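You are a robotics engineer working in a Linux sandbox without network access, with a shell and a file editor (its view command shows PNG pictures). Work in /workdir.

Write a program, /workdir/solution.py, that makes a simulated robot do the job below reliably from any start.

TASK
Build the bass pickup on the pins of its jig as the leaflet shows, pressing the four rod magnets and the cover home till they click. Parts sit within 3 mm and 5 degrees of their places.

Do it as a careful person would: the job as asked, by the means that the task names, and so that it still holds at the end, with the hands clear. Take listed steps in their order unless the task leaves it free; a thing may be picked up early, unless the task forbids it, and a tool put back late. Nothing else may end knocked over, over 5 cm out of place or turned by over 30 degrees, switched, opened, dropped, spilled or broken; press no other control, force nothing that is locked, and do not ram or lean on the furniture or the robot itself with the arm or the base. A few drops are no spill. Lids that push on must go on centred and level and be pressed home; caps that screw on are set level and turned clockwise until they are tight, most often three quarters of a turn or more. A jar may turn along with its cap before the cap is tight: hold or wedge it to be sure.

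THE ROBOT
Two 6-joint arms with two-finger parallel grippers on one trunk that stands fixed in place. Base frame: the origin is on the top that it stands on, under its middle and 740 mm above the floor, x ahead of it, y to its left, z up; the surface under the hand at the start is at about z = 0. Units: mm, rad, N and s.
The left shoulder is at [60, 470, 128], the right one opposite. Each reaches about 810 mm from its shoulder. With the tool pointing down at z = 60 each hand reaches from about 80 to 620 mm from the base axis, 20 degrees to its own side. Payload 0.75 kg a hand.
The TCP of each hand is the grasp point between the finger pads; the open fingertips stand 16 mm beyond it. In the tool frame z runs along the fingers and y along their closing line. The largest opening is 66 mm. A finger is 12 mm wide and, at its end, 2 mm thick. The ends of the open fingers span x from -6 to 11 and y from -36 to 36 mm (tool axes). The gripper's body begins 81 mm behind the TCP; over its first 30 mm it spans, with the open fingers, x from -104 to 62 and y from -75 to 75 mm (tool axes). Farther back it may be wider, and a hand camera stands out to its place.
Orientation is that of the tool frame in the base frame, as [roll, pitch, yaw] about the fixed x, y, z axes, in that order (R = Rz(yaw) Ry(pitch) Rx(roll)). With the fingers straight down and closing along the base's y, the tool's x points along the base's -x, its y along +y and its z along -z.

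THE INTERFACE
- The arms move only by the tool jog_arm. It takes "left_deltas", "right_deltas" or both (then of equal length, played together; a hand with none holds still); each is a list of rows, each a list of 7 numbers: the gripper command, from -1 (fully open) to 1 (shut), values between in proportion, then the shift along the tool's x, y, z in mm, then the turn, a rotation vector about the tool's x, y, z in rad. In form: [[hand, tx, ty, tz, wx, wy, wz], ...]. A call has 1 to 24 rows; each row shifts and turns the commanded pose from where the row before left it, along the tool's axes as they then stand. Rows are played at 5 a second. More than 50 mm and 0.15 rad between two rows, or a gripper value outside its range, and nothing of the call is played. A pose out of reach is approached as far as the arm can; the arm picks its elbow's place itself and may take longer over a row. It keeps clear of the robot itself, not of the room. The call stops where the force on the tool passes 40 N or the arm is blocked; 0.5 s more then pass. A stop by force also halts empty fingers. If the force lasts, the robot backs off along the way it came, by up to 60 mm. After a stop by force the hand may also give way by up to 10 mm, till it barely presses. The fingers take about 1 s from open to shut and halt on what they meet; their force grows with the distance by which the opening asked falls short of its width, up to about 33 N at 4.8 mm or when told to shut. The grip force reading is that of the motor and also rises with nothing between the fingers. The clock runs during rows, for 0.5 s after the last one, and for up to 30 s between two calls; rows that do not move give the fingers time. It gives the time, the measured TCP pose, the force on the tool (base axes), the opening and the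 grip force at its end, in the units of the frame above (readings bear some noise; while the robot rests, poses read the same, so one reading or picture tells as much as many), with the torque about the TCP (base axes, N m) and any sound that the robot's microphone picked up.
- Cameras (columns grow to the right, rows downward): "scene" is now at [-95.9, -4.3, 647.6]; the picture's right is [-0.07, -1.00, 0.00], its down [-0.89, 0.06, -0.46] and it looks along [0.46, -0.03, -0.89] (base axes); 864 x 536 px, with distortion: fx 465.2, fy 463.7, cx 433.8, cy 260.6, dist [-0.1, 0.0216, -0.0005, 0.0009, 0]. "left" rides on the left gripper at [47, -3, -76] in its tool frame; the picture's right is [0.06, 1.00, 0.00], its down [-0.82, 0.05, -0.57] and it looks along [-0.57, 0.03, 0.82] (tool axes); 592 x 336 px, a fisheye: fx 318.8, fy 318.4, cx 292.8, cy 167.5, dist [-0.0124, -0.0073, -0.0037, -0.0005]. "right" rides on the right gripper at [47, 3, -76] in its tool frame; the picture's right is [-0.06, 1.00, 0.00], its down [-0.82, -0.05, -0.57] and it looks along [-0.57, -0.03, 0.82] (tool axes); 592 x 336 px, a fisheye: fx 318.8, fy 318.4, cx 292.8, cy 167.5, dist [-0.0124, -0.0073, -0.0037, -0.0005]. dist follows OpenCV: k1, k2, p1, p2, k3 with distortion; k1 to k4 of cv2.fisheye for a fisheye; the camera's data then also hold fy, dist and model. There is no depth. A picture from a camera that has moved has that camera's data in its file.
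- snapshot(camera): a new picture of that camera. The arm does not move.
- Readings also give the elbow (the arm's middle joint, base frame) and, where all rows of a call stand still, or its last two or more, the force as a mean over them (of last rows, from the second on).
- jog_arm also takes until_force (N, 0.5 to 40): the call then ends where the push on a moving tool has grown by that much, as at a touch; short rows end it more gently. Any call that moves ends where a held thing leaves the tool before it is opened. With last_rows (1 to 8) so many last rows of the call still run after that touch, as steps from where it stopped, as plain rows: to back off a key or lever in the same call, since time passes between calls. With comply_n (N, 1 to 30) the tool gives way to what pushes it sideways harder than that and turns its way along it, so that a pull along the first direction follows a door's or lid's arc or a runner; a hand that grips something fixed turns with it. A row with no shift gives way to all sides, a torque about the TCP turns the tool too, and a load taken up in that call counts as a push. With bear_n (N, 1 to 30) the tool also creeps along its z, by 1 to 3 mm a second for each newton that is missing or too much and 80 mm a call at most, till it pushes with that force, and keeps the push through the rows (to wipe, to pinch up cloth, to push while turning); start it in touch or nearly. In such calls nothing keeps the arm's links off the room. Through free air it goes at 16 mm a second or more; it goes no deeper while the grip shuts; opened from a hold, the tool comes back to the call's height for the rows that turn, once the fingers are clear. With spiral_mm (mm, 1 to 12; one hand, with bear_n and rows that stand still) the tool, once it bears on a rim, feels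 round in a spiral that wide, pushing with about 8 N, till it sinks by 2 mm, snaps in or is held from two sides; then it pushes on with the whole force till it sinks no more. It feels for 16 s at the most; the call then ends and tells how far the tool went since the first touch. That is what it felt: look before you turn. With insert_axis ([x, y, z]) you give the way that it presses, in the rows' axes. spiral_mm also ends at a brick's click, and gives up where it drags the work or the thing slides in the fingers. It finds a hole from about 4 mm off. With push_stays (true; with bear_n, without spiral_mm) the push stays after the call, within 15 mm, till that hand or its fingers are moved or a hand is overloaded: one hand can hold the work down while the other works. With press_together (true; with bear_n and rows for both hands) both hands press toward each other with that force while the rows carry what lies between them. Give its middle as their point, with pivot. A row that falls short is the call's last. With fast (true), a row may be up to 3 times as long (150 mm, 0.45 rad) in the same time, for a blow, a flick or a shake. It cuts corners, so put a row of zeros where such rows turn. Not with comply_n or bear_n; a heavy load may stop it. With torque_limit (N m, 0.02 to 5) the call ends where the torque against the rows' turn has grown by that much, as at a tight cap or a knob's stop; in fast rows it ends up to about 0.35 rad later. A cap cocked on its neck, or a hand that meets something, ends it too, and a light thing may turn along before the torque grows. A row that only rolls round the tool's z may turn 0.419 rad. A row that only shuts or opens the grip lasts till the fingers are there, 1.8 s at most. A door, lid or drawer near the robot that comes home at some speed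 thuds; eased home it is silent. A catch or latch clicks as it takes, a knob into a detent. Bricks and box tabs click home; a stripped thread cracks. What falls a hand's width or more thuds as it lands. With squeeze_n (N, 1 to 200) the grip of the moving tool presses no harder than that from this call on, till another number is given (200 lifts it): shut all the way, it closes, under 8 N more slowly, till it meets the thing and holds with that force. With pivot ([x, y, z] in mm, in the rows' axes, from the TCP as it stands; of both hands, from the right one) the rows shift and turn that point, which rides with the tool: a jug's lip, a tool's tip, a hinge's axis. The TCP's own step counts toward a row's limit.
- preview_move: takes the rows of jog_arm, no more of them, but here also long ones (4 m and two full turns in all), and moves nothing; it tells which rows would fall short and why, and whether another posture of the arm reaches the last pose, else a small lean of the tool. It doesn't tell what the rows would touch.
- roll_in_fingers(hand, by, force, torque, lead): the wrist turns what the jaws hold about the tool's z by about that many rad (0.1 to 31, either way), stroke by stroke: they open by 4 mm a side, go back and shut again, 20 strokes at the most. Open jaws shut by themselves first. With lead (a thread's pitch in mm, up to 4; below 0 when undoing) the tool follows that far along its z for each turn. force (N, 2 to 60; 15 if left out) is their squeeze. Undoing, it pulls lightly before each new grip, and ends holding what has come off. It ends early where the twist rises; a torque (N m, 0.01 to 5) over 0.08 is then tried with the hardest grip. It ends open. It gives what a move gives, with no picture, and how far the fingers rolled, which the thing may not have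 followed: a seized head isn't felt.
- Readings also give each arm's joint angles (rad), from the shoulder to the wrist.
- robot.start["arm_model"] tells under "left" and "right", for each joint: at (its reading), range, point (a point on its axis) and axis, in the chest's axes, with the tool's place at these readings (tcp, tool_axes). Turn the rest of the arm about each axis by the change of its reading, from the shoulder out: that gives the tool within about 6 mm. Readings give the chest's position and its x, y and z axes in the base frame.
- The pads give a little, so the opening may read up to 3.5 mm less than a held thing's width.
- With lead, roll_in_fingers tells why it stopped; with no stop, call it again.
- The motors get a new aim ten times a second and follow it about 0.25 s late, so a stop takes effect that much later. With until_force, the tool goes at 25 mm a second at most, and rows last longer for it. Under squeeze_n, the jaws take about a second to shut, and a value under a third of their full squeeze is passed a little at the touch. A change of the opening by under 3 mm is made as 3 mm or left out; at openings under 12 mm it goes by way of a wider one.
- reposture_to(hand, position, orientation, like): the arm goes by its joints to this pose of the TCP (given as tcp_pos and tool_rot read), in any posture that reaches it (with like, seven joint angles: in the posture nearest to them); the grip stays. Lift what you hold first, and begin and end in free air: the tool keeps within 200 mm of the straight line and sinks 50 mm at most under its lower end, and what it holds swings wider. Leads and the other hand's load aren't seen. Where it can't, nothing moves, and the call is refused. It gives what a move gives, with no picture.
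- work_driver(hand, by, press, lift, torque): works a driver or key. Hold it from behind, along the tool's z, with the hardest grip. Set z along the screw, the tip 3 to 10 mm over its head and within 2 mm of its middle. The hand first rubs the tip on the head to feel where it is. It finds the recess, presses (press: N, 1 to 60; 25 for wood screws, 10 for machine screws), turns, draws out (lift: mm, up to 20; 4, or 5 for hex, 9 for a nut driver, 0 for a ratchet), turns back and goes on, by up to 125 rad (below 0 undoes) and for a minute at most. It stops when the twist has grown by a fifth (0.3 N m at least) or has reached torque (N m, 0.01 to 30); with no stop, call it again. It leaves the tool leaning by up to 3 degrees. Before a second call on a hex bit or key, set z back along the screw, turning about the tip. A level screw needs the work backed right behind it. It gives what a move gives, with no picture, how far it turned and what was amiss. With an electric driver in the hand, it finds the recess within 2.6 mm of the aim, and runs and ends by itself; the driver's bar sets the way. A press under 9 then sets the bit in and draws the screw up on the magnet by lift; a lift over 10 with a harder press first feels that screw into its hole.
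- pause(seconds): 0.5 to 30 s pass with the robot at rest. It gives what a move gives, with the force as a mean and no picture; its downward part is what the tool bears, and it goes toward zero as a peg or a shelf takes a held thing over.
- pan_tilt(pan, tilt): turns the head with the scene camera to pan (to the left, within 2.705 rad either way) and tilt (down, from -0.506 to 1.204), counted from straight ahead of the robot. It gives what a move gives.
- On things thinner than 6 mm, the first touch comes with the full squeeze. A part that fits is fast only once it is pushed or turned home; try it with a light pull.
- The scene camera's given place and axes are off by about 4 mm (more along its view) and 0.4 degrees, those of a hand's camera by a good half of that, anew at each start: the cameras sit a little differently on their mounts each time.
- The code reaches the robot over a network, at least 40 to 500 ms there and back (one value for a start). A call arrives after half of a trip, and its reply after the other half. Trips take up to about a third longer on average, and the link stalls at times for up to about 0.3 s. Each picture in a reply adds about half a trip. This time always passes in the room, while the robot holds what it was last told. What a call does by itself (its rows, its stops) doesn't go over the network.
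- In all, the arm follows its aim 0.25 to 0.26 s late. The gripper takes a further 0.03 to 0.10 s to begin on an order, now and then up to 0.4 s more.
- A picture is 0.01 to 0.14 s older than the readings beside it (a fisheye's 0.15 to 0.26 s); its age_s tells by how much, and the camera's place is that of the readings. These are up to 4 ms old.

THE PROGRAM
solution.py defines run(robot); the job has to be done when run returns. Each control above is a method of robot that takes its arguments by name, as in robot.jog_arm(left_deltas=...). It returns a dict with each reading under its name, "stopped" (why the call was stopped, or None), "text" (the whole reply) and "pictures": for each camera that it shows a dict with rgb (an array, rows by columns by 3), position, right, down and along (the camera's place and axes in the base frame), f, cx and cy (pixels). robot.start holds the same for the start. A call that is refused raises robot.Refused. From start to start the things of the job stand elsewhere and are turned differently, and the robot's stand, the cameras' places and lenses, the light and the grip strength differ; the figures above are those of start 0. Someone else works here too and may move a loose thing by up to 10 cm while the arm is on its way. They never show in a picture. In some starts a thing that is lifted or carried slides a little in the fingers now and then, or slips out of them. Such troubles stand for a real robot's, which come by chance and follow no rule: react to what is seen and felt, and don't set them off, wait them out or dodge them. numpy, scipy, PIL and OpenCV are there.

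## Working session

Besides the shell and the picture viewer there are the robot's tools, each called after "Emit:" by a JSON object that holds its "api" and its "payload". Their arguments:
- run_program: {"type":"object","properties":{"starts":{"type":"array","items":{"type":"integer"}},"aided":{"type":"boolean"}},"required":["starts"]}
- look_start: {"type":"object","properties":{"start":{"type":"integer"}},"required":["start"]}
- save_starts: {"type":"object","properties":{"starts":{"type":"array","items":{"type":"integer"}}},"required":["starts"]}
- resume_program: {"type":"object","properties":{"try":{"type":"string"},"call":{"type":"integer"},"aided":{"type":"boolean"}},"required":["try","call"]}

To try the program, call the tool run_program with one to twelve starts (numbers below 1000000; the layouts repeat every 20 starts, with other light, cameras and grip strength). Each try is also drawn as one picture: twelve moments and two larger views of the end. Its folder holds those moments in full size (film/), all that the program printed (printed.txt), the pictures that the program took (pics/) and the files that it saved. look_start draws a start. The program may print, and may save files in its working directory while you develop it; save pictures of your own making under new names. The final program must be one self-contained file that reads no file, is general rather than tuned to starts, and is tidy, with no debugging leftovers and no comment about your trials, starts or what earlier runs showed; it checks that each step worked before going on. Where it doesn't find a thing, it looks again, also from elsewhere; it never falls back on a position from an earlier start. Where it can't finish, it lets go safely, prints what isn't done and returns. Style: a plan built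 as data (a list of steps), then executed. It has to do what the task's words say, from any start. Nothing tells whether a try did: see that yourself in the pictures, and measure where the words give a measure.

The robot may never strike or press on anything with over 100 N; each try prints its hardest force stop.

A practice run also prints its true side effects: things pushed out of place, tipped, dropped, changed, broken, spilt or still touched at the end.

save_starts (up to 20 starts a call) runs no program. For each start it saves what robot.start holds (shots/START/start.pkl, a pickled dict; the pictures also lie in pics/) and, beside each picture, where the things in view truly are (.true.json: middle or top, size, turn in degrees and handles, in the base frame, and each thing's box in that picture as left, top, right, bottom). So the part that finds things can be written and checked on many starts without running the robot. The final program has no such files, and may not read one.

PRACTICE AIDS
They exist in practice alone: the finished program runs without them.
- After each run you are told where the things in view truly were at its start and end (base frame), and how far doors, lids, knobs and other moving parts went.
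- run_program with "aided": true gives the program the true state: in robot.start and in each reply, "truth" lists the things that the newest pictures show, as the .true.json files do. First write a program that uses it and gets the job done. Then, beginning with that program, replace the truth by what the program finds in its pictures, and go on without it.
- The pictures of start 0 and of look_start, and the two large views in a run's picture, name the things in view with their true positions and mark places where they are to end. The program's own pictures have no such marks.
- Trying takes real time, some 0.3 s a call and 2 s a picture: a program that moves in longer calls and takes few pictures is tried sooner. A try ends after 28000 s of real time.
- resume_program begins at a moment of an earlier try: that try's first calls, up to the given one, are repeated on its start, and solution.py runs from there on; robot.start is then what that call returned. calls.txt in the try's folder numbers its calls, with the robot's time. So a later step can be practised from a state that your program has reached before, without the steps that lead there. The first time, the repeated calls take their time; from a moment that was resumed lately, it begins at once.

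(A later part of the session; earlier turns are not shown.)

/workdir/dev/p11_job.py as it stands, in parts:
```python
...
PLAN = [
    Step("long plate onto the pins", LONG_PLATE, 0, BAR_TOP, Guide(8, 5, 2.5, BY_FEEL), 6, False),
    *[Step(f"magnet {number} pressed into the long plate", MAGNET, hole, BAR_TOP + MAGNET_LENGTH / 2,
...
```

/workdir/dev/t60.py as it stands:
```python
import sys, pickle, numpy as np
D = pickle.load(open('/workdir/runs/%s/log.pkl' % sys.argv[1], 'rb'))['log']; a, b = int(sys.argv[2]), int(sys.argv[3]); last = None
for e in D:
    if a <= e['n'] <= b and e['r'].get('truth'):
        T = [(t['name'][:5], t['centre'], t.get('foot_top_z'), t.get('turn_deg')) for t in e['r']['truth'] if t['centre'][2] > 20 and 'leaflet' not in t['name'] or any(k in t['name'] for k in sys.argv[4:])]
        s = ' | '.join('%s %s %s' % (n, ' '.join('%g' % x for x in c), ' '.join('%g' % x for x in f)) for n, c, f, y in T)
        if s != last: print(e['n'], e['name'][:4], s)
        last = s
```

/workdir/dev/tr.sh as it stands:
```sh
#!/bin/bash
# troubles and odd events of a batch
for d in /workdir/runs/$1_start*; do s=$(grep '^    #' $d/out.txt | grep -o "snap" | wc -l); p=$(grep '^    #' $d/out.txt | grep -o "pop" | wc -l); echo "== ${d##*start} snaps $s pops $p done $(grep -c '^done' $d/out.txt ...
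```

Emit:
{"api": "run_program", "payload": {"starts": [7000,7001,7002,7003,7004,7005,8006,8007,8008,8009], "aided": true}}

```text
start 7000: the program ran to its end; ended at 1855 s after 1077 calls; force stops 0; side effects: none; picture: runs/042_start7000/film.png
truly, at the start (base frame, mm): long bobbin plate middle [326.0, 187.0, 17.0], turned -94.0 degrees; copper coil middle [407.0, 69.0, 6.0], turned -7.0 degrees; short bobbin plate middle [406.0, 181.0, 17.0], turned -94.0 degrees; rod magnet middle [297.0, 49.0, 5.0], turned 12.0 degrees; rod magnet middle [460.0, -171.0, 5.0], turned -114.0 degrees; rod magnet middle [459.0, -259.0, 5.0], turned -48.0 degrees; rod magnet middle [516.0, -124.0, 5.0], turned -24.0 degrees; oval pickup cover middle [184.0, 5.0, 8.0], turned -115.0 degrees; ribbed parts board middle [366.0, 184.0, 8.0], turned -94.0 degrees; magnet rack middle [430.0, -279.0, 7.0], turned -51.0 degrees; leaflet middle [657.0, -37.0, 133.0], turned -95.0 degrees
truly, at the end (base frame, mm): long bobbin plate middle [183.0, -57.0, 14.0], turned -122.0 degrees; copper coil middle [407.0, 69.0, 6.0], turned -7.0 degrees; short bobbin plate middle [406.0, 181.0, 17.0], turned -94.0 degrees; rod magnet middle [174.0, -85.0, 9.0], turned 45.0 degrees; rod magnet middle [202.0, -58.0, 10.0], turned 133.0 degrees; rod magnet middle [237.0, -147.0, 5.0], turned -90.0 degrees; rod magnet middle [342.0, -46.0, 22.0], turned -108.0 degrees; oval pickup cover middle [183.0, 6.0, 8.0], turned -116.0 degrees; magnet rack middle [429.0, -280.0, 7.0], turned -51.0 degrees; ribbed parts board middle [366.0, 184.0, 8.0], turned -94.0 degrees

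start 7001: the program ran to its end; ended at 1114 s after 730 calls; force stops 0; side effects: none; picture: runs/042_start7001/film.png
truly, at the start (base frame, mm): long bobbin plate middle [273.0, 143.0, 17.0], turned -57.0 degrees; copper coil middle [546.0, -268.0, 6.0], turned -32.0 degrees; short bobbin plate middle [340.0, 187.0, 17.0], turned -57.0 degrees; rod magnet middle [357.0, 25.0, 5.0], turned -97.0 degrees; rod magnet middle [283.0, -261.0, 5.0], turned 67.0 degrees; rod magnet middle [206.0, 17.0, 5.0], turned 113.0 degrees; rod magnet middle [399.0, -90.0, 5.0], turned 164.0 degrees; oval pickup cover middle [98.0, -78.0, 8.0], turned 55.0 degrees; ribbed parts board middle [307.0, 165.0, 8.0], turned -57.0 degrees; leaflet middle [539.0, 32.0, 133.0], turned -86.0 degrees; magnet rack middle [200.0, -290.0, 7.0], turned -90.0 degrees
truly, at the end (base frame, mm): long bobbin plate middle [270.0, -70.0, 31.0], turned 90.0 degrees; copper coil middle [546.0, -268.0, 6.0], turned -32.0 degrees; short bobbin plate middle [340.0, 187.0, 17.0], turned -57.0 degrees; rod magnet middle [270.0, -41.0, 40.0], turned 60.0 degrees; rod magnet middle [270.0, -79.0, 40.0], turned 137.0 degrees; rod magnet middle [270.0, -98.0, 40.0], turned 93.0 degrees; rod magnet middle [270.0, -60.0, 40.0], turned -164.0 degrees; oval pickup cover middle [98.0, -78.0, 8.0], turned 55.0 degrees; magnet rack middle [200.0, -290.0, 7.0], turned -90.0 degrees; ribbed parts board middle [307.0, 165.0, 8.0], turned -57.0 degrees

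start 7002: the program ran to its end; ended at 1187 s after 851 calls; force stops 0; side effects: none; picture: runs/042_start7002/film.png
truly, at the start (base frame, mm): long bobbin plate middle [306.0, 349.0, 17.0], turned -116.0 degrees; copper coil middle [464.0, 75.0, 6.0], turned -161.0 degrees; short bobbin plate middle [378.0, 314.0, 17.0], turned -116.0 degrees; rod magnet middle [173.0, 76.0, 5.0], turned 43.0 degrees; rod magnet middle [197.0, -41.0, 5.0], turned 16.0 degrees; rod magnet middle [209.0, 74.0, 5.0], turned -26.0 degrees; rod magnet middle [283.0, 64.0, 5.0], turned 39.0 degrees; oval pickup cover middle [406.0, -77.0, 8.0], turned 40.0 degrees; ribbed parts board middle [342.0, 332.0, 8.0], turned -116.0 degrees; magnet rack middle [300.0, -140.0, 7.0], turned -90.0 degrees
truly, at the end (base frame, mm): long bobbin plate middle [211.0, 111.0, 14.0], turned -91.0 degrees; copper coil middle [464.0, 75.0, 6.0], turned -161.0 degrees; short bobbin plate middle [378.0, 314.0, 17.0], turned -116.0 degrees; rod magnet middle [347.0, 98.0, 22.0], turned -81.0 degrees; rod magnet middle [218.0, 120.0, 9.0], turned 99.0 degrees; rod magnet middle [219.0, 139.0, 9.0], turned 80.0 degrees; rod magnet middle [234.0, 120.0, 9.0], turned -21.0 degrees; oval pickup cover middle [406.0, -77.0, 8.0], turned 40.0 degrees; ribbed parts board middle [342.0, 332.0, 8.0], turned -116.0 degrees; magnet rack middle [300.0, -140.0, 7.0], turned -90.0 degrees

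start 7003: the program ran to its end; ended at 1158 s after 683 calls; force stops 0; side effects: none; picture: runs/042_start7003/film.png
truly, at the start (base frame, mm): long bobbin plate middle [195.0, 182.0, 17.0], turned -59.0 degrees; copper coil middle [320.0, -325.0, 6.0], turned 59.0 degrees; short bobbin plate middle [263.0, 223.0, 17.0], turned -59.0 degrees; rod magnet middle [183.0, 49.0, 5.0], turned 47.0 degrees; rod magnet middle [327.0, -178.0, 5.0], turned 63.0 degrees; rod magnet middle [215.0, -422.0, 5.0], turned 156.0 degrees; rod magnet middle [47.0, -221.0, 5.0], turned -6.0 degrees; oval pickup cover middle [131.0, -163.0, 8.0], turned -10.0 degrees; leaflet middle [492.0, 14.0, 133.0], turned -95.0 degrees; ribbed parts board middle [229.0, 203.0, 8.0], turned -59.0 degrees; magnet rack middle [200.0, -290.0, 7.0], turned -90.0 degrees
truly, at the end (base frame, mm): long bobbin plate middle [270.0, -70.0, 31.0], turned 90.0 degrees; copper coil middle [320.0, -325.0, 6.0], turned 59.0 degrees; short bobbin plate middle [263.0, 223.0, 17.0], turned -59.0 degrees; rod magnet middle [270.0, -79.0, 40.0], turned 105.0 degrees; rod magnet middle [270.0, -60.0, 40.0], turned 42.0 degrees; rod magnet middle [267.0, -39.0, 37.0], turned -31.0 degrees; rod magnet middle [270.0, -98.0, 40.0], turned -45.0 degrees; oval pickup cover middle [131.0, -163.0, 8.0], turned -10.0 degrees; magnet rack middle [200.0, -290.0, 7.0], turned -90.0 degrees; ribbed parts board middle [229.0, 203.0, 8.0], turned -59.0 degrees

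start 7004: the program ran to its end; ended at 1738 s after 1132 calls; force stops 0; side effects: none; picture: runs/042_start7004/film.png
truly, at the start (base frame, mm): long bobbin plate middle [286.0, 248.0, 17.0], turned -62.0 degrees; copper coil middle [343.0, -136.0, 6.0], turned 15.0 degrees; short bobbin plate middle [357.0, 285.0, 17.0], turned -62.0 degrees; rod magnet middle [275.0, -308.0, 5.0], turned 43.0 degrees; rod magnet middle [164.0, -46.0, 5.0], turned 147.0 degrees; rod magnet middle [451.0, 99.0, 5.0], turned 33.0 degrees; rod magnet middle [440.0, -72.0, 5.0], turned -55.0 degrees; oval pickup cover middle [406.0, 71.0, 8.0], turned -90.0 degrees; ribbed parts board middle [322.0, 266.0, 8.0], turned -62.0 degrees; magnet rack middle [250.0, -190.0, 7.0], turned -90.0 degrees; leaflet middle [593.0, 9.0, 133.0], turned -86.0 degrees
truly, at the end (base frame, mm): long bobbin plate middle [320.0, 30.0, 31.0], turned -90.0 degrees; copper coil middle [343.0, -136.0, 6.0], turned 15.0 degrees; short bobbin plate middle [357.0, 285.0, 17.0], turned -62.0 degrees; rod magnet middle [290.0, 41.0, 17.0], turned 18.0 degrees; rod magnet middle [320.0, 1.0, 40.0], turned -29.0 degrees; rod magnet middle [320.0, 39.0, 40.0], turned -178.0 degrees; rod magnet middle [320.0, 20.0, 40.0], turned 102.0 degrees; oval pickup cover middle [406.0, 71.0, 8.0], turned -90.0 degrees; ribbed parts board middle [322.0, 266.0, 8.0], turned -62.0 degrees; magnet rack middle [250.0, -190.0, 7.0], turned -90.0 degrees

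start 7005: the program ran to its end; ended at 1677 s after 1033 calls; force stops 0; side effects: none; picture: runs/042_start7005/film.png
truly, at the start (base frame, mm): long bobbin plate middle [149.0, 248.0, 17.0], turned -109.0 degrees; copper coil middle [246.0, -130.0, 6.0], turned -86.0 degrees; short bobbin plate middle [224.0, 221.0, 17.0], turned -109.0 degrees; rod magnet middle [120.0, 44.0, 5.0], turned -122.0 degrees; rod magnet middle [291.0, -31.0, 5.0], turned -177.0 degrees; rod magnet middle [454.0, -241.0, 5.0], turned 112.0 degrees; rod magnet middle [155.0, -79.0, 5.0], turned 73.0 degrees; oval pickup cover middle [345.0, -268.0, 8.0], turned 86.0 degrees; leaflet middle [462.0, 128.0, 133.0], turned -77.0 degrees; ribbed parts board middle [186.0, 234.0, 8.0], turned -109.0 degrees; magnet rack middle [150.0, -190.0, 7.0], turned -90.0 degrees
truly, at the end (base frame, mm): long bobbin plate middle [220.0, 30.0, 31.0], turned 90.0 degrees; copper coil middle [246.0, -130.0, 6.0], turned -86.0 degrees; short bobbin plate middle [224.0, 221.0, 17.0], turned -109.0 degrees; rod magnet middle [220.0, 59.0, 40.0], turned -45.0 degrees; rod magnet middle [220.0, 40.0, 40.0], turned -152.0 degrees; rod magnet middle [220.0, 21.0, 40.0], turned -55.0 degrees; rod magnet middle [236.0, 83.0, 22.0], turned -105.0 degrees; oval pickup cover middle [345.0, -268.0, 8.0], turned 86.0 degrees; ribbed parts board middle [186.0, 234.0, 8.0], turned -109.0 degrees; magnet rack middle [150.0, -190.0, 7.0], turned -90.0 degrees; leaflet middle [462.0, 128.0, 133.0], turned -77.0 degrees

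start 8006: the program ran to its end; ended at 1797 s after 773 calls; force stops 0; side effects: none; picture: runs/042_start8006/film.png
truly, at the start (base frame, mm): long bobbin plate middle [120.0, 211.0, 17.0], turned -109.0 degrees; copper coil middle [284.0, -224.0, 6.0], turned 166.0 degrees; short bobbin plate middle [196.0, 185.0, 17.0], turned -109.0 degrees; rod magnet middle [136.0, -109.0, 5.0], turned 83.0 degrees; rod magnet middle [311.0, -301.0, 5.0], turned 77.0 degrees; rod magnet middle [310.0, -395.0, 5.0], turned -12.0 degrees; rod magnet middle [205.0, -343.0, 5.0], turned -128.0 degrees; oval pickup cover middle [312.0, -130.0, 8.0], turned 123.0 degrees; leaflet middle [463.0, 50.0, 133.0], turned -90.0 degrees; ribbed parts board middle [158.0, 198.0, 8.0], turned -109.0 degrees; magnet rack middle [150.0, -240.0, 7.0], turned -90.0 degrees
truly, at the end (base frame, mm): long bobbin plate middle [243.0, -22.0, 22.0], turned -90.0 degrees; copper coil middle [284.0, -224.0, 6.0], turned 166.0 degrees; short bobbin plate middle [196.0, 185.0, 17.0], turned -109.0 degrees; rod magnet middle [136.0, -109.0, 5.0], turned 83.0 degrees; rod magnet middle [311.0, -301.0, 5.0], turned 77.0 degrees; rod magnet middle [310.0, -395.0, 5.0], turned -12.0 degrees; rod magnet middle [205.0, -343.0, 5.0], turned -128.0 degrees; oval pickup cover middle [312.0, -130.0, 8.0], turned 123.0 degrees; magnet rack middle [150.0, -240.0, 7.0], turned -90.0 degrees; ribbed parts board middle [158.0, 198.0, 8.0], turned -109.0 degrees

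start 8007: the program ran to its end; ended at 1652 s after 942 calls; force stops 0; side effects: none; picture: runs/042_start8007/film.png
truly, at the start (base frame, mm): long bobbin plate middle [249.0, 256.0, 17.0], turned -112.0 degrees; copper coil middle [103.0, 12.0, 6.0], turned 9.0 degrees; short bobbin plate middle [323.0, 226.0, 17.0], turned -112.0 degrees; rod magnet middle [357.0, -100.0, 5.0], turned -17.0 degrees; rod magnet middle [447.0, -261.0, 5.0], turned -115.0 degrees; rod magnet middle [293.0, -132.0, 5.0], turned -65.0 degrees; rod magnet middle [179.0, 41.0, 5.0], turned 173.0 degrees; oval pickup cover middle [310.0, -217.0, 8.0], turned -98.0 degrees; magnet rack middle [200.0, -190.0, 7.0], turned -90.0 degrees; ribbed parts board middle [286.0, 241.0, 8.0], turned -112.0 degrees; leaflet middle [536.0, 55.0, 133.0], turned -90.0 degrees
truly, at the end (base frame, mm): long bobbin plate middle [270.0, 30.0, 31.0], turned 90.0 degrees; copper coil middle [271.0, 29.0, 38.0], turned -90.0 degrees; short bobbin plate middle [271.0, 29.0, 44.0], turned -90.0 degrees; rod magnet middle [270.0, 20.0, 40.0], turned -73.0 degrees; rod magnet middle [270.0, 58.0, 40.0], turned -45.0 degrees; rod magnet middle [270.0, 39.0, 40.0], turned -73.0 degrees; rod magnet middle [270.0, 1.0, 40.0], turned -104.0 degrees; oval pickup cover middle [193.0, 35.0, 8.0], turned -82.0 degrees; ribbed parts board middle [286.0, 241.0, 8.0], turned -112.0 degrees; magnet rack middle [200.0, -190.0, 7.0], turned -90.0 degrees

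start 8008: the program ran to its end; ended at 5007 s after 2534 calls; force stops 0; side effects: none; picture: runs/042_start8008/film.png
truly, at the start (base frame, mm): long bobbin plate middle [157.0, 194.0, 17.0], turned -93.0 degrees; copper coil middle [397.0, -377.0, 6.0], turned -30.0 degrees; short bobbin plate middle [237.0, 189.0, 17.0], turned -93.0 degrees; rod magnet middle [183.0, -226.0, 5.0], turned -86.0 degrees; rod magnet middle [186.0, 69.0, 5.0], turned 148.0 degrees; rod magnet middle [61.0, -303.0, 5.0], turned -145.0 degrees; rod magnet middle [195.0, -327.0, 5.0], turned -127.0 degrees; oval pickup cover middle [330.0, -190.0, 8.0], turned -98.0 degrees; magnet rack middle [250.0, -240.0, 7.0], turned -90.0 degrees; ribbed parts board middle [197.0, 191.0, 8.0], turned -93.0 degrees; leaflet middle [587.0, 49.0, 133.0], turned -82.0 degrees
truly, at the end (base frame, mm): long bobbin plate middle [320.0, -20.0, 31.0], turned 90.0 degrees; copper coil middle [397.0, -377.0, 6.0], turned -30.0 degrees; short bobbin plate middle [237.0, 189.0, 17.0], turned -93.0 degrees; rod magnet middle [437.0, -86.0, 5.0], turned 30.0 degrees; rod magnet middle [203.0, -90.0, 5.0], turned 90.0 degrees; rod magnet middle [61.0, -303.0, 5.0], turned -145.0 degrees; rod magnet middle [413.0, -210.0, 5.0], turned 61.0 degrees; oval pickup cover middle [330.0, -190.0, 8.0], turned -98.0 degrees; magnet rack middle [250.0, -240.0, 7.0], turned -90.0 degrees; ribbed parts board middle [197.0, 191.0, 8.0], turned -93.0 degrees

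start 8009: the program ran to its end; ended at 1631 s after 1145 calls; force stops 0; side effects: none; picture: runs/042_start8009/film.png
truly, at the start (base frame, mm): long bobbin plate middle [274.0, 154.0, 17.0], turned -105.0 degrees; copper coil middle [273.0, -164.0, 6.0], turned 142.0 degrees; short bobbin plate middle [352.0, 133.0, 17.0], turned -105.0 degrees; rod magnet middle [480.0, -53.0, 5.0], turned -84.0 degrees; rod magnet middle [259.0, -13.0, 5.0], turned -91.0 degrees; rod magnet middle [446.0, -94.0, 5.0], turned 138.0 degrees; rod magnet middle [181.0, -77.0, 5.0], turned -89.0 degrees; oval pickup cover middle [439.0, -235.0, 8.0], turned -122.0 degrees; ribbed parts board middle [313.0, 143.0, 8.0], turned -105.0 degrees; magnet rack middle [300.0, -290.0, 7.0], turned -90.0 degrees; leaflet middle [625.0, -143.0, 133.0], turned -89.0 degrees
truly, at the end (base frame, mm): long bobbin plate middle [370.0, -70.0, 31.0], turned 90.0 degrees; copper coil middle [371.0, -69.0, 38.0], turned -90.0 degrees; short bobbin plate middle [371.0, -70.0, 44.0], turned 90.0 degrees; rod magnet middle [370.0, -79.0, 40.0], turned -118.0 degrees; rod magnet middle [370.0, -60.0, 40.0], turned -104.0 degrees; rod magnet middle [370.0, -41.0, 40.0], turned -77.0 degrees; rod magnet middle [370.0, -98.0, 40.0], turned -43.0 degrees; oval pickup cover middle [370.0, -70.0, 40.0], turned 90.0 degrees; magnet rack middle [300.0, -290.0, 7.0], turned -90.0 degrees; ribbed parts board middle [313.0, 143.0, 8.0], turned -105.0 degrees
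```

```bash
cd /workdir/dev; ./tr.sh 042 4 | cut -c1-140 | sed 's/ onto the pins//'
```

```text
== 7000 snaps 2 pops 1 done 2
magnet 1: FORCED DROP r25 h40
LANDED #170 rod m [342.0, -46.0, 22.0] t0 y-108.0 jig [365. -73.  -0.]
magnet 2: FORCED DROP r7 h9
LANDED #289 rod m [371.0, -68.0, 42.0] t0 y-78.0 rod m [342.0, -46.0, 22.0] t0 y-108.0 jig [365. -73.  -0.]
2 magnet 2: the magnet stands on its end
magnet 2: the magnet is not where it was
magnet 2: the magnet stands on its end
magnet 2: the magnet does not go into its seat
magnet 2: the magnet stands on its end
magnet 2: the magnet does not go into its seat
magnet 2: the hand has less room at the magnet than it seemed
magnet 2: the fingers did not close on the magnet
2 magnet 2: the magnet is not where it was
magnet 2: the magnet does not go into its seat
magnet 2: the hand has less room at the magnet than it seemed
2 magnet 2: the magnet does not go into its seat
magnet 2: the magnet stands on its end
stopped: gave up after 20 attempts (the magnet stands on its end); not done: magnet 2, magnet 3, magnet 4, coil, short plate, cover pressed 
 c False
 c False
 c False
 c False
== 7001 snaps 4 pops 0 done 5
magnet 1: FORCED DROP r23 h33
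LANDED #164 rod m [332.0, -82.0, 5.0] t90 y-140.0 rod m [206.0, 17.0, 5.0] t90 y113.0 jig [269. -74.  -0.]
magnet 1: the magnet is not where it was
magnet 2: FORCED DROP r8 h20
LANDED #292 rod m [206.0, 17.0, 5.0] t90 y113.0 rod m [284.0, -71.0, 37.0] t90 y-168.0 jig [269. -74.  -0.]
magnet 3: FORCED DROP r19 h33
LANDED #431 rod m [269.0, -72.0, 37.0] t90 y65.0 rod m [206.0, 17.0, 5.0] t90 y113.0 jig [269. -74.  -0.]
magnet 3: the hand has less room at the magnet than it seemed
magnet 4: FORCED DROP r24 h30
LANDED #628 rod m [319.0, -98.0, 9.0] t135 y133.0 jig [269. -74.  -0.]
magnet 4: the magnet is not seen in the hand
stopped: END OF TEST; not done: coil, short plate, cover pressed on
 c False
 c False
 c False
== 7002 snaps 2 pops 0 done 3
magnet 1: FORCED DROP r22 h21
LANDED #138 rod m [351.0, 98.0, 22.0] t12 y-79.0 rod m [283.0, 64.0, 5.0] t90 y39.0 jig [373.  77.   0.]
magnet 1: the magnet is not where it was
magnet 2: FORCED DROP r18 h32
LANDED #233 rod m [351.0, 97.0, 22.0] t11 y-79.0 rod m [284.0, 99.0, 5.0] t90 y-62.0 rod m [285.0, 151.0, 5.0] t90 y38.0 jig [373.  77.   0.
magnet 3: FORCED DROP r5 h5
LANDED #361 rod m [351.0, 97.0, 22.0] t12 y-79.0 rod m [365.0, 74.0, 42.0] t0 y-87.0 jig [373.  77.   0.]
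magnet 3: the magnet stands on its end
magnet 3: the magnet does not go into its seat
magnet 3: the fingers did not close on the magnet
2 magnet 3: the magnet is not where it was
magnet 3: the magnet does not go into its seat
NO MOVE for [array([ 100., -600.,    5.])]
DRAW #691 [ 100. -600.    5.] [40.  0.  0.]
magnet 3: neither hand can get at the part
NO MOVE for [array([ 100., -600.,    5.])]
DRAW #707 [ 100. -600.    5.] [40.  0.  0.]
magnet 3: neither hand can get at the part
NO MOVE for [array([ 100., -600.,    5.])]
DRAW #723 [ 100. -600.    5.] [40.  0.  0.]
magnet 3: neither hand can get at the part
NO MOVE for [array([ 100., -600.,    5.])]
DRAW #739 [ 100. -600.    5.] [40.  0.  0.]
magnet 3: neither hand can get at the part
NO MOVE for [array([ 100., -600.,    5.])]
DRAW #755 [ 100. -600.    5.] [40.  0.  0.]
magnet 3: neither hand can get at the part
NO MOVE for [array([ 100., -600.,    5.])]
DRAW #771 [ 100. -600.    5.] [40.  0.  0.]
magnet 3: neither hand can get at the part
NO MOVE for [array([ 100., -600.,    5.]), array([738., 306.,   5.])]
DRAW #787 [ 100. -600.    5.] [40.  0.  0.]
magnet 3: neither hand can get at the part
NO MOVE for [array([ 100., -600.,    5.]), array([744., 308.,   5.])]
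DRAW #803 [ 100. -600.    5.] [40.  0.  0.]
magnet 3: neither hand can get at the part
NO MOVE for [array([ 100., -600.,    5.])]
DRAW #819 [ 100. -600.    5.] [40.  0.  0.]
magnet 3: neither hand can get at the part
NO MOVE for [array([ 100., -600.,    5.]), array([738., 306.,   5.])]
DRAW #835 [ 100. -600.    5.] [40.  0.  0.]
magnet 3: neither hand can get at the part
NO MOVE for [array([ 100., -600.,    5.])]
DRAW #851 [ 100. -600.    5.] [40.  0.  0.]
magnet 3: neither hand can get at the part
stopped: gave up after 20 attempts (neither hand can get at the part); not done: magnet 3, magnet 4, coil, short plate, cover pressed on
 c False
 c False
 c False
== 7003 snaps 3 pops 0 done 5
magnet 1: FORCED DROP r9 h11
LANDED #202 rod m [327.0, -178.0, 5.0] t90 y63.0 rod m [266.0, -40.0, 37.0] t90 y-31.0 jig [267. -70.  -0.]
magnet 2: FORCED DROP r5 h28
LANDED #268 rod m [268.0, -90.0, 37.0] t90 y153.0 rod m [266.0, -40.0, 37.0] t90 y-31.0 jig [267. -70.  -0.]
magnet 2: the magnet is not where it was
magnet 3: FORCED DROP r4 h8
LANDED #425 rod m [270.0, -90.0, 37.0] t90 y-2.0 rod m [267.0, -40.0, 37.0] t90 y-31.0 jig [267. -70.  -0.]
magnet 4: FORCED DROP r17 h36
LANDED #564 rod m [266.0, -40.0, 37.0] t90 y-31.0 rod m [321.0, -91.0, 5.0] t90 y151.0 jig [267. -70.  -0.]
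magnet 4: the fingers did not close on the magnet
stopped: END OF TEST; not done: coil, short plate, cover pressed on
 c False
 c False
 c False
 c False
== 7004 snaps 4 pops 1 done 5
magnet 1: FORCED DROP r6 h13
LANDED #149 rod m [323.0, 52.0, 42.0] t0 y-95.0 jig [314.  31.  -0.]
3 magnet 1: the magnet does not go into its seat
magnet 1: the hand has less room at the magnet than it seemed
magnet 1: the magnet does not go into its seat
magnet 2: FORCED DROP r8 h11
LANDED #633 rod m [325.0, 51.0, 42.0] t0 y-101.0 rod m [315.0, 44.0, 37.0] t87 y-102.0 jig [314.  31.  -0.]
a part was pressed again and again, but its click was not heard
magnet 2: the magnet is not where it was
magnet 2: the hand has less room at the magnet than it seemed
magnet 3: FORCED DROP r5 h7
LANDED #852 rod m [290.0, 41.0, 17.0] t90 y18.0 rod m [327.0, 8.0, 37.0] t90 y3.0 jig [314.  31.  -0.]
magnet 4: FORCED DROP r22 h23
LANDED #1004 rod m [290.0, 41.0, 17.0] t90 y18.0 rod m [342.0, -4.0, 22.0] t0 y-90.0 jig [314.  31.  -0.]
2 magnet 4: the magnet is not where it was
magnet 4: the magnet stands on its end
stopped: END OF TEST; not done: coil, short plate, cover pressed on
 c False
 c False
 c False
 c False
== 7005 snaps 3 pops 0 done 4
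magnet 1: FORCED DROP r27 h29
LANDED #163 rod m [120.0, 44.0, 5.0] t90 y-122.0 rod m [291.0, -31.0, 5.0] t90 y-177.0 rod m [235.0, 83.0, 22.0] t3 y-105.0 jig [221.  28.  
magnet 2: FORCED DROP r8 h38
LANDED #277 rod m [282.0, 32.0, 5.0] t90 y-110.0 rod m [235.0, 83.0, 22.0] t2 y-105.0 jig [221.  28.  -0.]
magnet 2: the magnet is not where it was
magnet 3: FORCED DROP r6 h6
LANDED #522 rod m [217.0, 11.0, 42.0] t180 y-16.0 rod m [235.0, 83.0, 22.0] t3 y-105.0 jig [221.  28.  -0.]
magnet 3: the magnet stands on its end
magnet 3: the magnet is not where it was
magnet 3: the magnet stands on its end
magnet 4: the magnet is not where it was
magnet 4: the hand has less room at the magnet than it seemed
magnet 4: the magnet is not where it was
magnet 4: the fingers did not close on the magnet
2 magnet 4: the magnet is not where it was
4 magnet 4: the fingers did not close on the magnet
magnet 4: the magnet is not where it was
magnet 4: the fingers did not close on the magnet
4 magnet 4: the magnet is not where it was
magnet 4: the hand has less room at the magnet than it seemed
magnet 4: the magnet is not where it was
2 magnet 4: the fingers did not close on the magnet
stopped: gave up after 20 attempts (the fingers did not close on the magnet); not done: magnet 4, coil, short plate, cover pressed on
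 c False
 c False
 c False
 c False
== 8006 snaps 0 pops 0 done 0
long plate: FORCED DROP r6 h12
LANDED #91 long  [243.0, -22.0, 22.0] t36 y-90.0 jig [219. -21.  -0.]
NO MOVE for [array([247., -27.,  16.])]
DRAW #102 [247. -27.  16.] [39. 10.  0.]
long plate: the long plate is not where it was
17 long plate: no long plate is to be seen
stopped: gave up after 20 attempts (no long plate is to be seen); not done: long plate, magnet 1, magnet 2, magnet 3, magnet 4
 c False
 c False
 c False
 c False
== 8007 snaps 4 pops 0 done 8
long plate: FORCED DROP r8 h15
LANDED #85 long  [248.0, 42.0, 22.0] t36 y-90.0 jig [265.  26.   0.]
NO MOVE for [array([245.,  40.,  16.])]
DRAW #85 [245.  40.  16.] [-40.   0.   0.]
NO MOVE for [array([244.,  39.,  17.])]
DRAW #103 [244.  39.  17.] [-40.   0.   0.]
NO MOVE for [array([244.,  37.,  16.])]
DRAW #123 [244.  37.  16.] [-40.   0.   0.]
NO MOVE for [array([243.,  36.,  17.])]
DRAW #141 [243.  36.  17.] [-40.   0.   0.]
NO MOVE for [array([242.,  35.,  17.])]
DRAW #160 [242.  35.  17.] [-40.   0.   0.]
NO MOVE for [array([219.,  35.,   0.])]
DRAW #181 [219.  35.   0.] [-35.  20.   0.]
NO MOVE for [array([215.,  34.,   0.])]
DRAW #207 [215.  34.   0.] [-28. -28.   0.]
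coil: FORCED DROP r10 h43
LANDED #640 jig [265.  26.   0.]
coil: the right arm did not arrive: stopped in row 4 (right hand): the held thing left the tool; the commanded pose is now the measured one
short plate: FORCED DROP r9 h16
LANDED #797 short [268.0, 37.0, 50.0] t0 y-92.0 jig [265.  26.   0.]
cover pressed on: FORCED DROP r29 h44
 c False
 c False
 c False
 c False
== 8008 snaps 0 pops 0 done 1
long plate: FORCED DROP r9 h29
LANDED #91 long  [396.0, -17.0, 1.0] t180 y-104.0 jig [322. -21.  -0.]
long plate: the long plate is not where it was
12 magnet 1: the magnet does not go into its seat
magnet 1: the magnet is not where it was
6 magnet 1: the magnet does not go into its seat
stopped: gave up after 20 attempts (the magnet does not go into its seat); not done: magnet 1, magnet 2, magnet 3, magnet 4, coil, short pla
 c False
 c False
 c False
 c False
== 8009 snaps 6 pops 1 done 8
long plate: FORCED DROP r5 h36
LANDED #82 long  [407.0, -92.0, 13.0] t0 y88.0 jig [374. -69.  -0.]
magnet 1: the magnet is not where it was
magnet 2: the magnet does not go into its seat
magnet 3: the hand has less room at the magnet than it seemed
magnet 3: the magnet is not where it was
magnet 4: the magnet is not where it was
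coil: FORCED DROP r13 h53
LANDED #827 jig [374. -69.  -0.]
short plate: FORCED DROP r10 h40
LANDED #958 short [367.0, -63.0, 50.0] t0 y91.0 jig [374. -69.  -0.]
cover pressed on: FORCED DROP r5 h18
 c False
 #412 the force on the tool changed by as much {'heard': 'pop'}
 c False
 c False
```

```bash
cd /workdir/runs; awk '/^done: magnet 1/{f=1} /^done: magnet 3/{f=0} f' 042_start8009/out.txt | sed 's/  */ /g' | cut -c1-150 | head -90
```

```text
done: magnet 1 pressed into the long plate
#276 STAGE magnet right h0 l0 r0.0 a0 g14 e0 cost 1.8 at [262. -14. 5.]
 s #278 magnet m0.43 [ 0.4 3.4 0.2 -1.4]
 s #278 magnet m0.32 [-4.2 -0. -0. 0.1]
 s #280 magnet m0.33 [-0.1 -0.2 0.4 0.5]
 t True 7 [ 0.1 -0. -2.5 -0.4 0.1 0.6] F[-0.4 -0.4 7.9]
 s #288 magnet m0.57 [ 0.3 -1.1 0.6 0.4]
 g 8.2 [ 3.4 -0. 13. ]
 t True 5 [ 0.7 0.8 -0.6 0.2 0.2 0.5] F[ 4.5 3. 10.4]
#313 SEAT magnet right h150 l-40 r0.0 a-6 g14 e0 cost 0.8 at [ 384. -212. 5.]
 s #316 magnet m0.48 [-1.8 1.8 0.1 -3.1]
 s #316 magnet m0.28 [ 5.1 -2.2 -0.5 -0. ]
 s #318 magnet m0.53 [-0.6 0.2 -0.8 -0.6]
 t True 10 [-0.7 -0.4 -1.1 -0.7 0.2 -0.6] F[-10.7 -5.6 6.4]
 s #329 magnet m0.48 [-0.1 -0.1 0.5 0.4]
 g 8.2 [ 0.7 0. 17.3]
 a #337 [ 0.6 0.2 33.2 0.6 0. -0.3] m0.55 slid [ 0.1 0.1 0. -0.1] jig m0.78 [-0.6 -0.4 -0.3]
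 a #340 [ 0.3 0.7 11.6 0.2 2.3 0. ] m0.53 slid [ 1.1 0.1 -0.9 2.5] jig m0.73 [-0.9 -0.6 -0.1]
 t True 10 [-0.9 0.5 6.5 0.1 2.8 -0.2] F[-6. -4.6 6.3]
 #351 it sank {' first touch': [0.4, -4.9, -5.3]}
 t True 1 [ 0.5 -0.2 -1. -1.1 -0.4 -0.1]
 t True 2 [-0.7 0. -0.5 -0.9 -0.2 -0.1]
 t True 2 [ 0. -0.1 -0.6 -0.5 0. 0.3]
 a #357 [ 4.2 -0. 9.7 0.2 4.5 -1.4] m0.49 slid [ 0.1 -0.1 0. 0.2] jig m0.69 [-1.2 -0.3 0. ]
 a #360 [ 1.5 -0.8 9.4 0.1 0.6 0.4] m0.44 slid [-0.1 0.5 0.1 0.6] jig m0.70 [-1.2 -0.5 -0.2]
 t True 11 [-0.3 1.2 3.2 0.2 1.3 0.4] F[-0.3 -0.7 8.3]
 #372 {' first touch': [0.4, 1.7, -3.4]}
 t True 1 [ 0.2 -0.2 -0.9 -0.8 -0.3 -0. ]
 t True 2 [ 0.3 -0.2 -0.2 -0.8 -0.3 -0.2]
 t True 2 [-0.6 -0.1 -0. -1.1 -0.5 0.1]
 l #379 m0.39 slid [ 1.6 -0.1 -1.4 -0.6]
 a #379 [-1.8 1.3 10.9 -1.2 0.4 -0.7] m0.39 slid [ 1.6 -0.1 -1.4 -0.6] jig m0.68 [-1.1 -0.4 -0.1]
 a #382 [-0.3 0.1 9.7 0.1 0.2 -0.2] m0.41 slid [ 0. -0. 0. -0.] jig m0.74 [-0.9 -0.5 -0.1]
 t False 8 [-0.6 0.8 1.9 -0.2 0.1 -0.5] F[-6.9 -5. 2.3]
 #391 {' first touch': [0.7, 1.1, -2.3]}
 t True 1 [ 0.2 -0.5 -0.6 -1. -0.3 0.1]
 t True 2 [ 0.6 -0.3 -0.9 -1.1 -0.4 0.1]
 t False 3 [-0. -0. -0. -1. -0.3 0. ]
 l #399 m0.46 slid [ 1.4 -0.3 -1.1 0. ]
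 a #399 [-2.1 1.7 10.2 -0.7 0.7 0.4] m0.46 slid [ 1.4 -0.3 -1.1 0. ] jig m0.74 [-0.9 -0.4 0.1]
 a #402 [ 0.2 0.6 8.8 0. -0.3 -0.2] m0.46 slid [-0. -0. -0. 0.] jig m0.54 [-1. -1. -0.4]
 t False 8 [ 0.2 0.3 2.7 0.2 -0.3 -0. ] F[1.8 1.2 2.6]
 #411 {' first touch': [-5.8, 9.2, 0.3]}
 #412 the force on the tool changed by as much {'heard': 'pop'}
 t True 1 [ 0.4 0.1 -1.1 -1. -0.4 0. ]
 t False 3 [-0. 0.1 -0.3 -0.7 -0.3 -0.1]
magnet 2 pressed into the long plate: the magnet does not go into its seat
 t True 1 [ 0.4 -0.6 -0.9 -0.1 0. 0. ]
 t True 1 [-0.3 0.4 -0.7 -0.4 -0.2 0.1]
 t True 2 [-0.2 0.1 -0.1 -0.4 -0.2 0.2]
 t False 3 [ 1.4 1.1 0.2 -0.5 -0.1 0.2]
 t True 2 [ 0.5 0.4 -0.3 -0.4 -0.1 0.1]
 t True 3 [ 0.8 -0.2 -0. 0.6 -0.2 -0.2] F[-1.8 -2.6 4.8]
 PRESS magnet 12
 #456 {'heard': 'snap'}
 t True 10 [ 0.5 -0.5 -2.1 -0.8 -0.2 -0.3] F[ 4.8 6.5 10.8]
 p 12 F[-5.1 -6.7 -2.1]
#472 SEAT magnet right h330 l-45 r0.0 a-6 g14 e0 cost 1.2 at [ 390. -216. 5.]
 s #474 magnet m0.53 [-4.3 4.4 -0.4 -0.5]
 s #474 magnet m0.29 [-0.4 -1.1 -0. 0.1]
 s #476 magnet m0.57 [-0.1 -0.2 -0.1 0.2]
 t True 8 [-1. 0. -0.7 -0.1 0. 0.6] F[-2.7 -3.3 5.8]
 s #485 magnet m0.70 [ 0.1 -0.2 0. 0.2]
 g 8.2 [ 1.7 -0. 18.1]
 a #493 [-0.3 1.8 34.1 0.4 1.1 -0. ] m0.67 slid [-0.6 -0. 0.1 1.3] jig m0.79 [-1.1 -0.2 0.2]
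 a #496 [-0.5 0.4 10.5 0. 0.1 -0.4] m0.64 slid [0. 0. 0. 0.2] jig m0.71 [-1.3 -0.4 0.2]
 t False 6 [ 0.3 0.6 2.8 -0.8 -0.7 -0.6] F[-0.8 -0.6 -0.1]
 #503 it sank {' first touch': [0.0, -1.9, -1.7], 'heard': 'snap'}
 s #507 magnet m0.63 [ 0.3 -0.1 -0. -0. ]
 s #507 magnet m0.62 [ 0.2 -0.5 -0.2 -0. ]
 c [-0.1 -0.3 -0. 0.1 -0.1 -0. ]
done: magnet 2 pressed into the long plate
#518 STAGE magnet right h0 l0 r0.0 a0 g14 e0 cost 2.1 at [184. -76. 5.]
 s #520 magnet m0.58 [-36.9 -4.7 -0.2 -2.9]
 s #520 magnet m0.41 [-32.4 -4.8 -0.2 0. ]
magnet 3 pressed into the long plate: the hand has less room at the magnet than it seemed
#535 STAGE magnet right h0 l20 r0.0 a0 g14 e0 cost 2.6 at [108. -88. 5.]
 s #537 magnet m0.67 [-0.2 1.5 -0.3 0.9]
 s #537 magnet m0.46 [ 4.3 1.6 0. -0. ]
 s #539 magnet m0.15 [0. 0. 0. 0.]
magnet 3 pressed into the long plate: the magnet is not where it was
#558 STAGE magnet right h7 l-10 r0.0 a0 g14 e0 cost 3.1 at [488. -52. 5.]
 s #560 magnet m0.40 [-4.9 1.7 0. -1.1]
 s #560 magnet m0.28 [-4.7 -0.3 -0.2 -0. ]
 s #562 magnet m0.28 [-0. -0.1 0.1 -0.1]
 t True 12 [-0.2 -0.4 -1.6 -0.6 -1. -0.6] F[ 9.9 10.3 7.5]
 s #575 magnet m0.72 [ 0. -1.4 0.1 0. ]
 g 8.2 [ 5. -0. 13.4]
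 t True 2 [ 3.2 -0.7 0.1 -0.1 0.3 -0.6] F[2.8 3.9 7.9]
#597 SEAT magnet right h150 l-40 r0.0 a-6 g14 e0 cost 0.8 at [230. -30. 5.]
```

```bash
cd /workdir/dev; cat mm.py | head -20; C=200,60,620,600 S=0.7 N=4 python3 mm.py 042 8009:332,337,340,357,360,379,399,402; python3 t60.py 042_start8009 328 415 2>&1 | cut -c1-170 | head -70
```

```text
import sys,glob,cv2,numpy as np
from plot import grid
# mm.py run start:call,call ... : overlay crops;  env C=x0,y0,x1,y1  S=scale N=cols
import os
x0,y0,x1,y1=map(int,os.environ.get('C','0,0,800,560').split(','));sc=float(os.environ.get('S',0.65));ims=[]
for a in sys.argv[2:]:
    s,ns=a.split(':')
    for n in ns.split(','):
        f=glob.glob('/workdir/runs/%s_start%s/o/o%04d*'%(sys.argv[1],s,int(n)))[0];im=cv2.imread(f)
        c=cv2.resize(im[y0:y1,x0:x1],None,fx=sc,fy=sc,interpolation=cv2.INTER_AREA if sc<1 else cv2.INTER_CUBIC)
        if x0>0: cv2.putText(c,s+':'+n,(4,16),0,0.55,(0,255,255),2)
        ims.append(c)
grid(ims,int(os.environ.get('N',3)),'/workdir/v/a.png')
328 jog_ long  370 -70 31 30 32 | rod m 370 -41 40 30 49
331 jog_ long  370 -70 31 30 32 | rod m 379 -210 52 46 58 | rod m 370 -41 40 30 49
333 prev long  370 -70 31 30 32 | rod m 379 -210 52 47 58 | rod m 370 -41 40 30 49
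334 jog_ long  370 -70 31 30 32 | rod m 359 -92 99 88 111 | rod m 370 -41 40 30 49
335 jog_ long  370 -70 31 30 32 | rod m 371 -57 79 69 89 | rod m 370 -41 40 30 49
336 jog_ long  370 -70 31 30 32 | rod m 370 -59 70 60 79 | rod m 370 -41 40 30 49
338 jog_ long  370 -70 31 30 32 | rod m 369 -59 53 43 62 | rod m 370 -41 40 30 49
339 jog_ long  370 -70 31 30 32 | rod m 370 -59 47 37 56 | rod m 370 -41 40 30 49
341 jog_ long  370 -70 31 30 32 | rod m 370 -58 43 34 53 | rod m 370 -41 40 30 49
342 jog_ long  370 -70 31 30 32 | rod m 369 -58 42 32 51 | rod m 370 -41 40 30 49
346 jog_ long  370 -70 31 30 32 | rod m 369 -59 42 32 51 | rod m 370 -42 40 30 49
349 jog_ long  370 -70 31 30 32 | rod m 369 -59 42 32 51 | rod m 370 -41 40 30 49
350 jog_ long  370 -70 31 30 32 | rod m 370 -58 42 32 51 | rod m 370 -41 40 30 49
351 jog_ long  370 -70 31 30 32 | rod m 370 -61 40 29 51 | rod m 370 -41 40 30 49
352 jog_ long  370 -70 31 30 32 | rod m 370 -61 42 31 53 | rod m 370 -41 40 30 49
353 jog_ long  370 -70 31 30 32 | rod m 370 -61 43 32 54 | rod m 370 -41 40 30 49
354 jog_ long  370 -70 31 30 32 | rod m 370 -61 46 35 57 | rod m 370 -41 40 30 49
355 jog_ long  370 -70 31 30 32 | rod m 369 -62 48 37 59 | rod m 370 -41 40 30 49
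356 jog_ long  370 -70 31 30 32 | rod m 370 -61 49 38 60 | rod m 370 -41 40 30 49
358 jog_ long  370 -70 31 30 32 | rod m 371 -56 58 47 69 | rod m 370 -41 40 30 49
359 jog_ long  370 -70 31 30 32 | rod m 368 -59 48 37 59 | rod m 370 -41 40 30 49
361 jog_ long  370 -70 31 30 32 | rod m 367 -57 43 32 54 | rod m 370 -41 40 30 49
362 jog_ long  370 -70 31 30 32 | rod m 367 -58 43 32 54 | rod m 370 -41 40 30 49
363 jog_ long  370 -70 31 30 32 | rod m 368 -58 43 32 53 | rod m 370 -41 40 30 49
365 jog_ long  370 -70 31 30 32 | rod m 368 -58 42 32 53 | rod m 370 -41 40 30 49
366 jog_ long  370 -70 31 30 32 | rod m 367 -58 43 32 53 | rod m 370 -41 40 30 49
368 jog_ long  370 -70 31 30 32 | rod m 367 -58 42 31 53 | rod m 370 -41 40 30 49
369 jog_ long  370 -70 31 30 32 | rod m 368 -58 42 31 53 | rod m 370 -41 40 30 49
371 jog_ long  370 -70 31 30 32 | rod m 369 -58 42 31 53 | rod m 370 -41 40 30 49
372 jog_ long  370 -69 31 30 32 | rod m 370 -58 42 31 52 | rod m 371 -41 40 30 49
373 jog_ long  370 -70 31 30 32 | rod m 370 -58 42 31 52 | rod m 370 -41 40 30 49
374 jog_ long  370 -70 31 30 32 | rod m 370 -58 44 33 54 | rod m 370 -41 40 30 49
375 jog_ long  370 -70 31 30 32 | rod m 370 -58 44 34 54 | rod m 370 -41 40 30 49
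376 jog_ long  370 -70 31 30 32 | rod m 370 -58 48 37 58 | rod m 370 -41 40 30 49
377 jog_ long  370 -70 31 30 32 | rod m 369 -58 48 38 58 | rod m 370 -41 40 30 49
378 jog_ long  370 -70 31 30 32 | rod m 370 -57 51 41 61 | rod m 370 -41 40 30 49
380 jog_ long  370 -70 31 30 32 | rod m 368 -61 57 47 67 | rod m 370 -41 40 30 49
381 jog_ long  370 -70 31 30 32 | rod m 370 -59 50 39 60 | rod m 370 -41 40 30 49
383 jog_ long  370 -70 31 30 32 | rod m 369 -59 47 36 57 | rod m 370 -41 40 30 49
384 jog_ long  370 -70 31 30 32 | rod m 370 -59 46 35 56 | rod m 370 -41 40 30 49
385 jog_ long  370 -70 31 30 32 | rod m 370 -60 45 35 55 | rod m 370 -41 40 30 49
386 jog_ long  370 -70 31 30 32 | rod m 369 -59 45 34 55 | rod m 370 -41 40 30 49
387 jog_ long  370 -70 31 30 32 | rod m 369 -59 43 33 54 | rod m 370 -41 40 30 49
388 jog_ long  370 -70 31 30 32 | rod m 369 -60 43 33 53 | rod m 370 -41 40 30 49
390 jog_ long  370 -70 31 30 32 | rod m 370 -59 42 31 52 | rod m 370 -41 40 30 49
391 jog_ long  370 -69 31 30 32 | rod m 371 -57 42 31 52 | rod m 371 -41 40 30 49
392 jog_ long  370 -70 31 30 32 | rod m 371 -58 42 31 52 | rod m 370 -41 40 30 49
393 jog_ long  370 -70 31 30 32 | rod m 371 -58 44 34 54 | rod m 370 -41 40 30 49
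394 jog_ long  370 -70 31 30 32 | rod m 370 -58 46 35 56 | rod m 370 -41 40 30 49
395 jog_ long  370 -70 31 30 32 | rod m 371 -58 47 37 57 | rod m 370 -41 40 30 49
396 jog_ long  370 -70 31 30 32 | rod m 371 -58 48 38 58 | rod m 370 -41 40 30 49
397 jog_ long  370 -70 31 30 32 | rod m 371 -57 49 39 59 | rod m 370 -41 40 30 49
398 jog_ long  370 -70 31 30 32 | rod m 371 -57 51 41 61 | rod m 370 -41 40 30 49
400 jog_ long  370 -70 31 30 32 | rod m 369 -60 59 49 69 | rod m 370 -41 40 30 49
401 jog_ long  370 -70 31 30 32 | rod m 370 -60 49 39 59 | rod m 370 -41 40 30 49
403 jog_ long  370 -70 31 30 32 | rod m 370 -61 47 36 57 | rod m 370 -41 40 30 49
404 jog_ long  370 -70 31 30 32 | rod m 370 -61 45 35 55 | rod m 370 -41 40 30 49
405 jog_ long  370 -70 31 30 32 | rod m 369 -61 45 34 55 | rod m 370 -41 40 30 49
406 jog_ long  370 -70 31 30 32 | rod m 370 -60 44 34 54 | rod m 370 -41 40 30 49
407 jog_ long  370 -70 31 30 32 | rod m 370 -61 44 34 54 | rod m 370 -41 40 30 49
408 jog_ long  370 -70 31 30 32 | rod m 369 -61 44 34 54 | rod m 370 -41 40 30 49
410 jog_ long  370 -70 31 30 32 | rod m 370 -61 43 32 53 | rod m 370 -41 40 30 49
411 jog_ long  370 -69 31 30 32 | rod m 365 -52 42 32 52 | rod m 370 -41 40 30 49
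412 jog_ long  370 -70 31 30 32 | rod m 365 -52 42 32 52 | rod m 370 -40 40 30 50
413 jog_ long  370 -70 31 30 32 | rod m 365 -52 44 34 54 | rod m 370 -41 40 30 49
414 jog_ long  370 -70 31 30 32 | rod m 364 -51 45 36 55 | rod m 370 -40 40 30 50
415 jog_ long  370 -70 31 30 32 | rod m 364 -52 47 37 57 | rod m 370 -40 40 30 49
```

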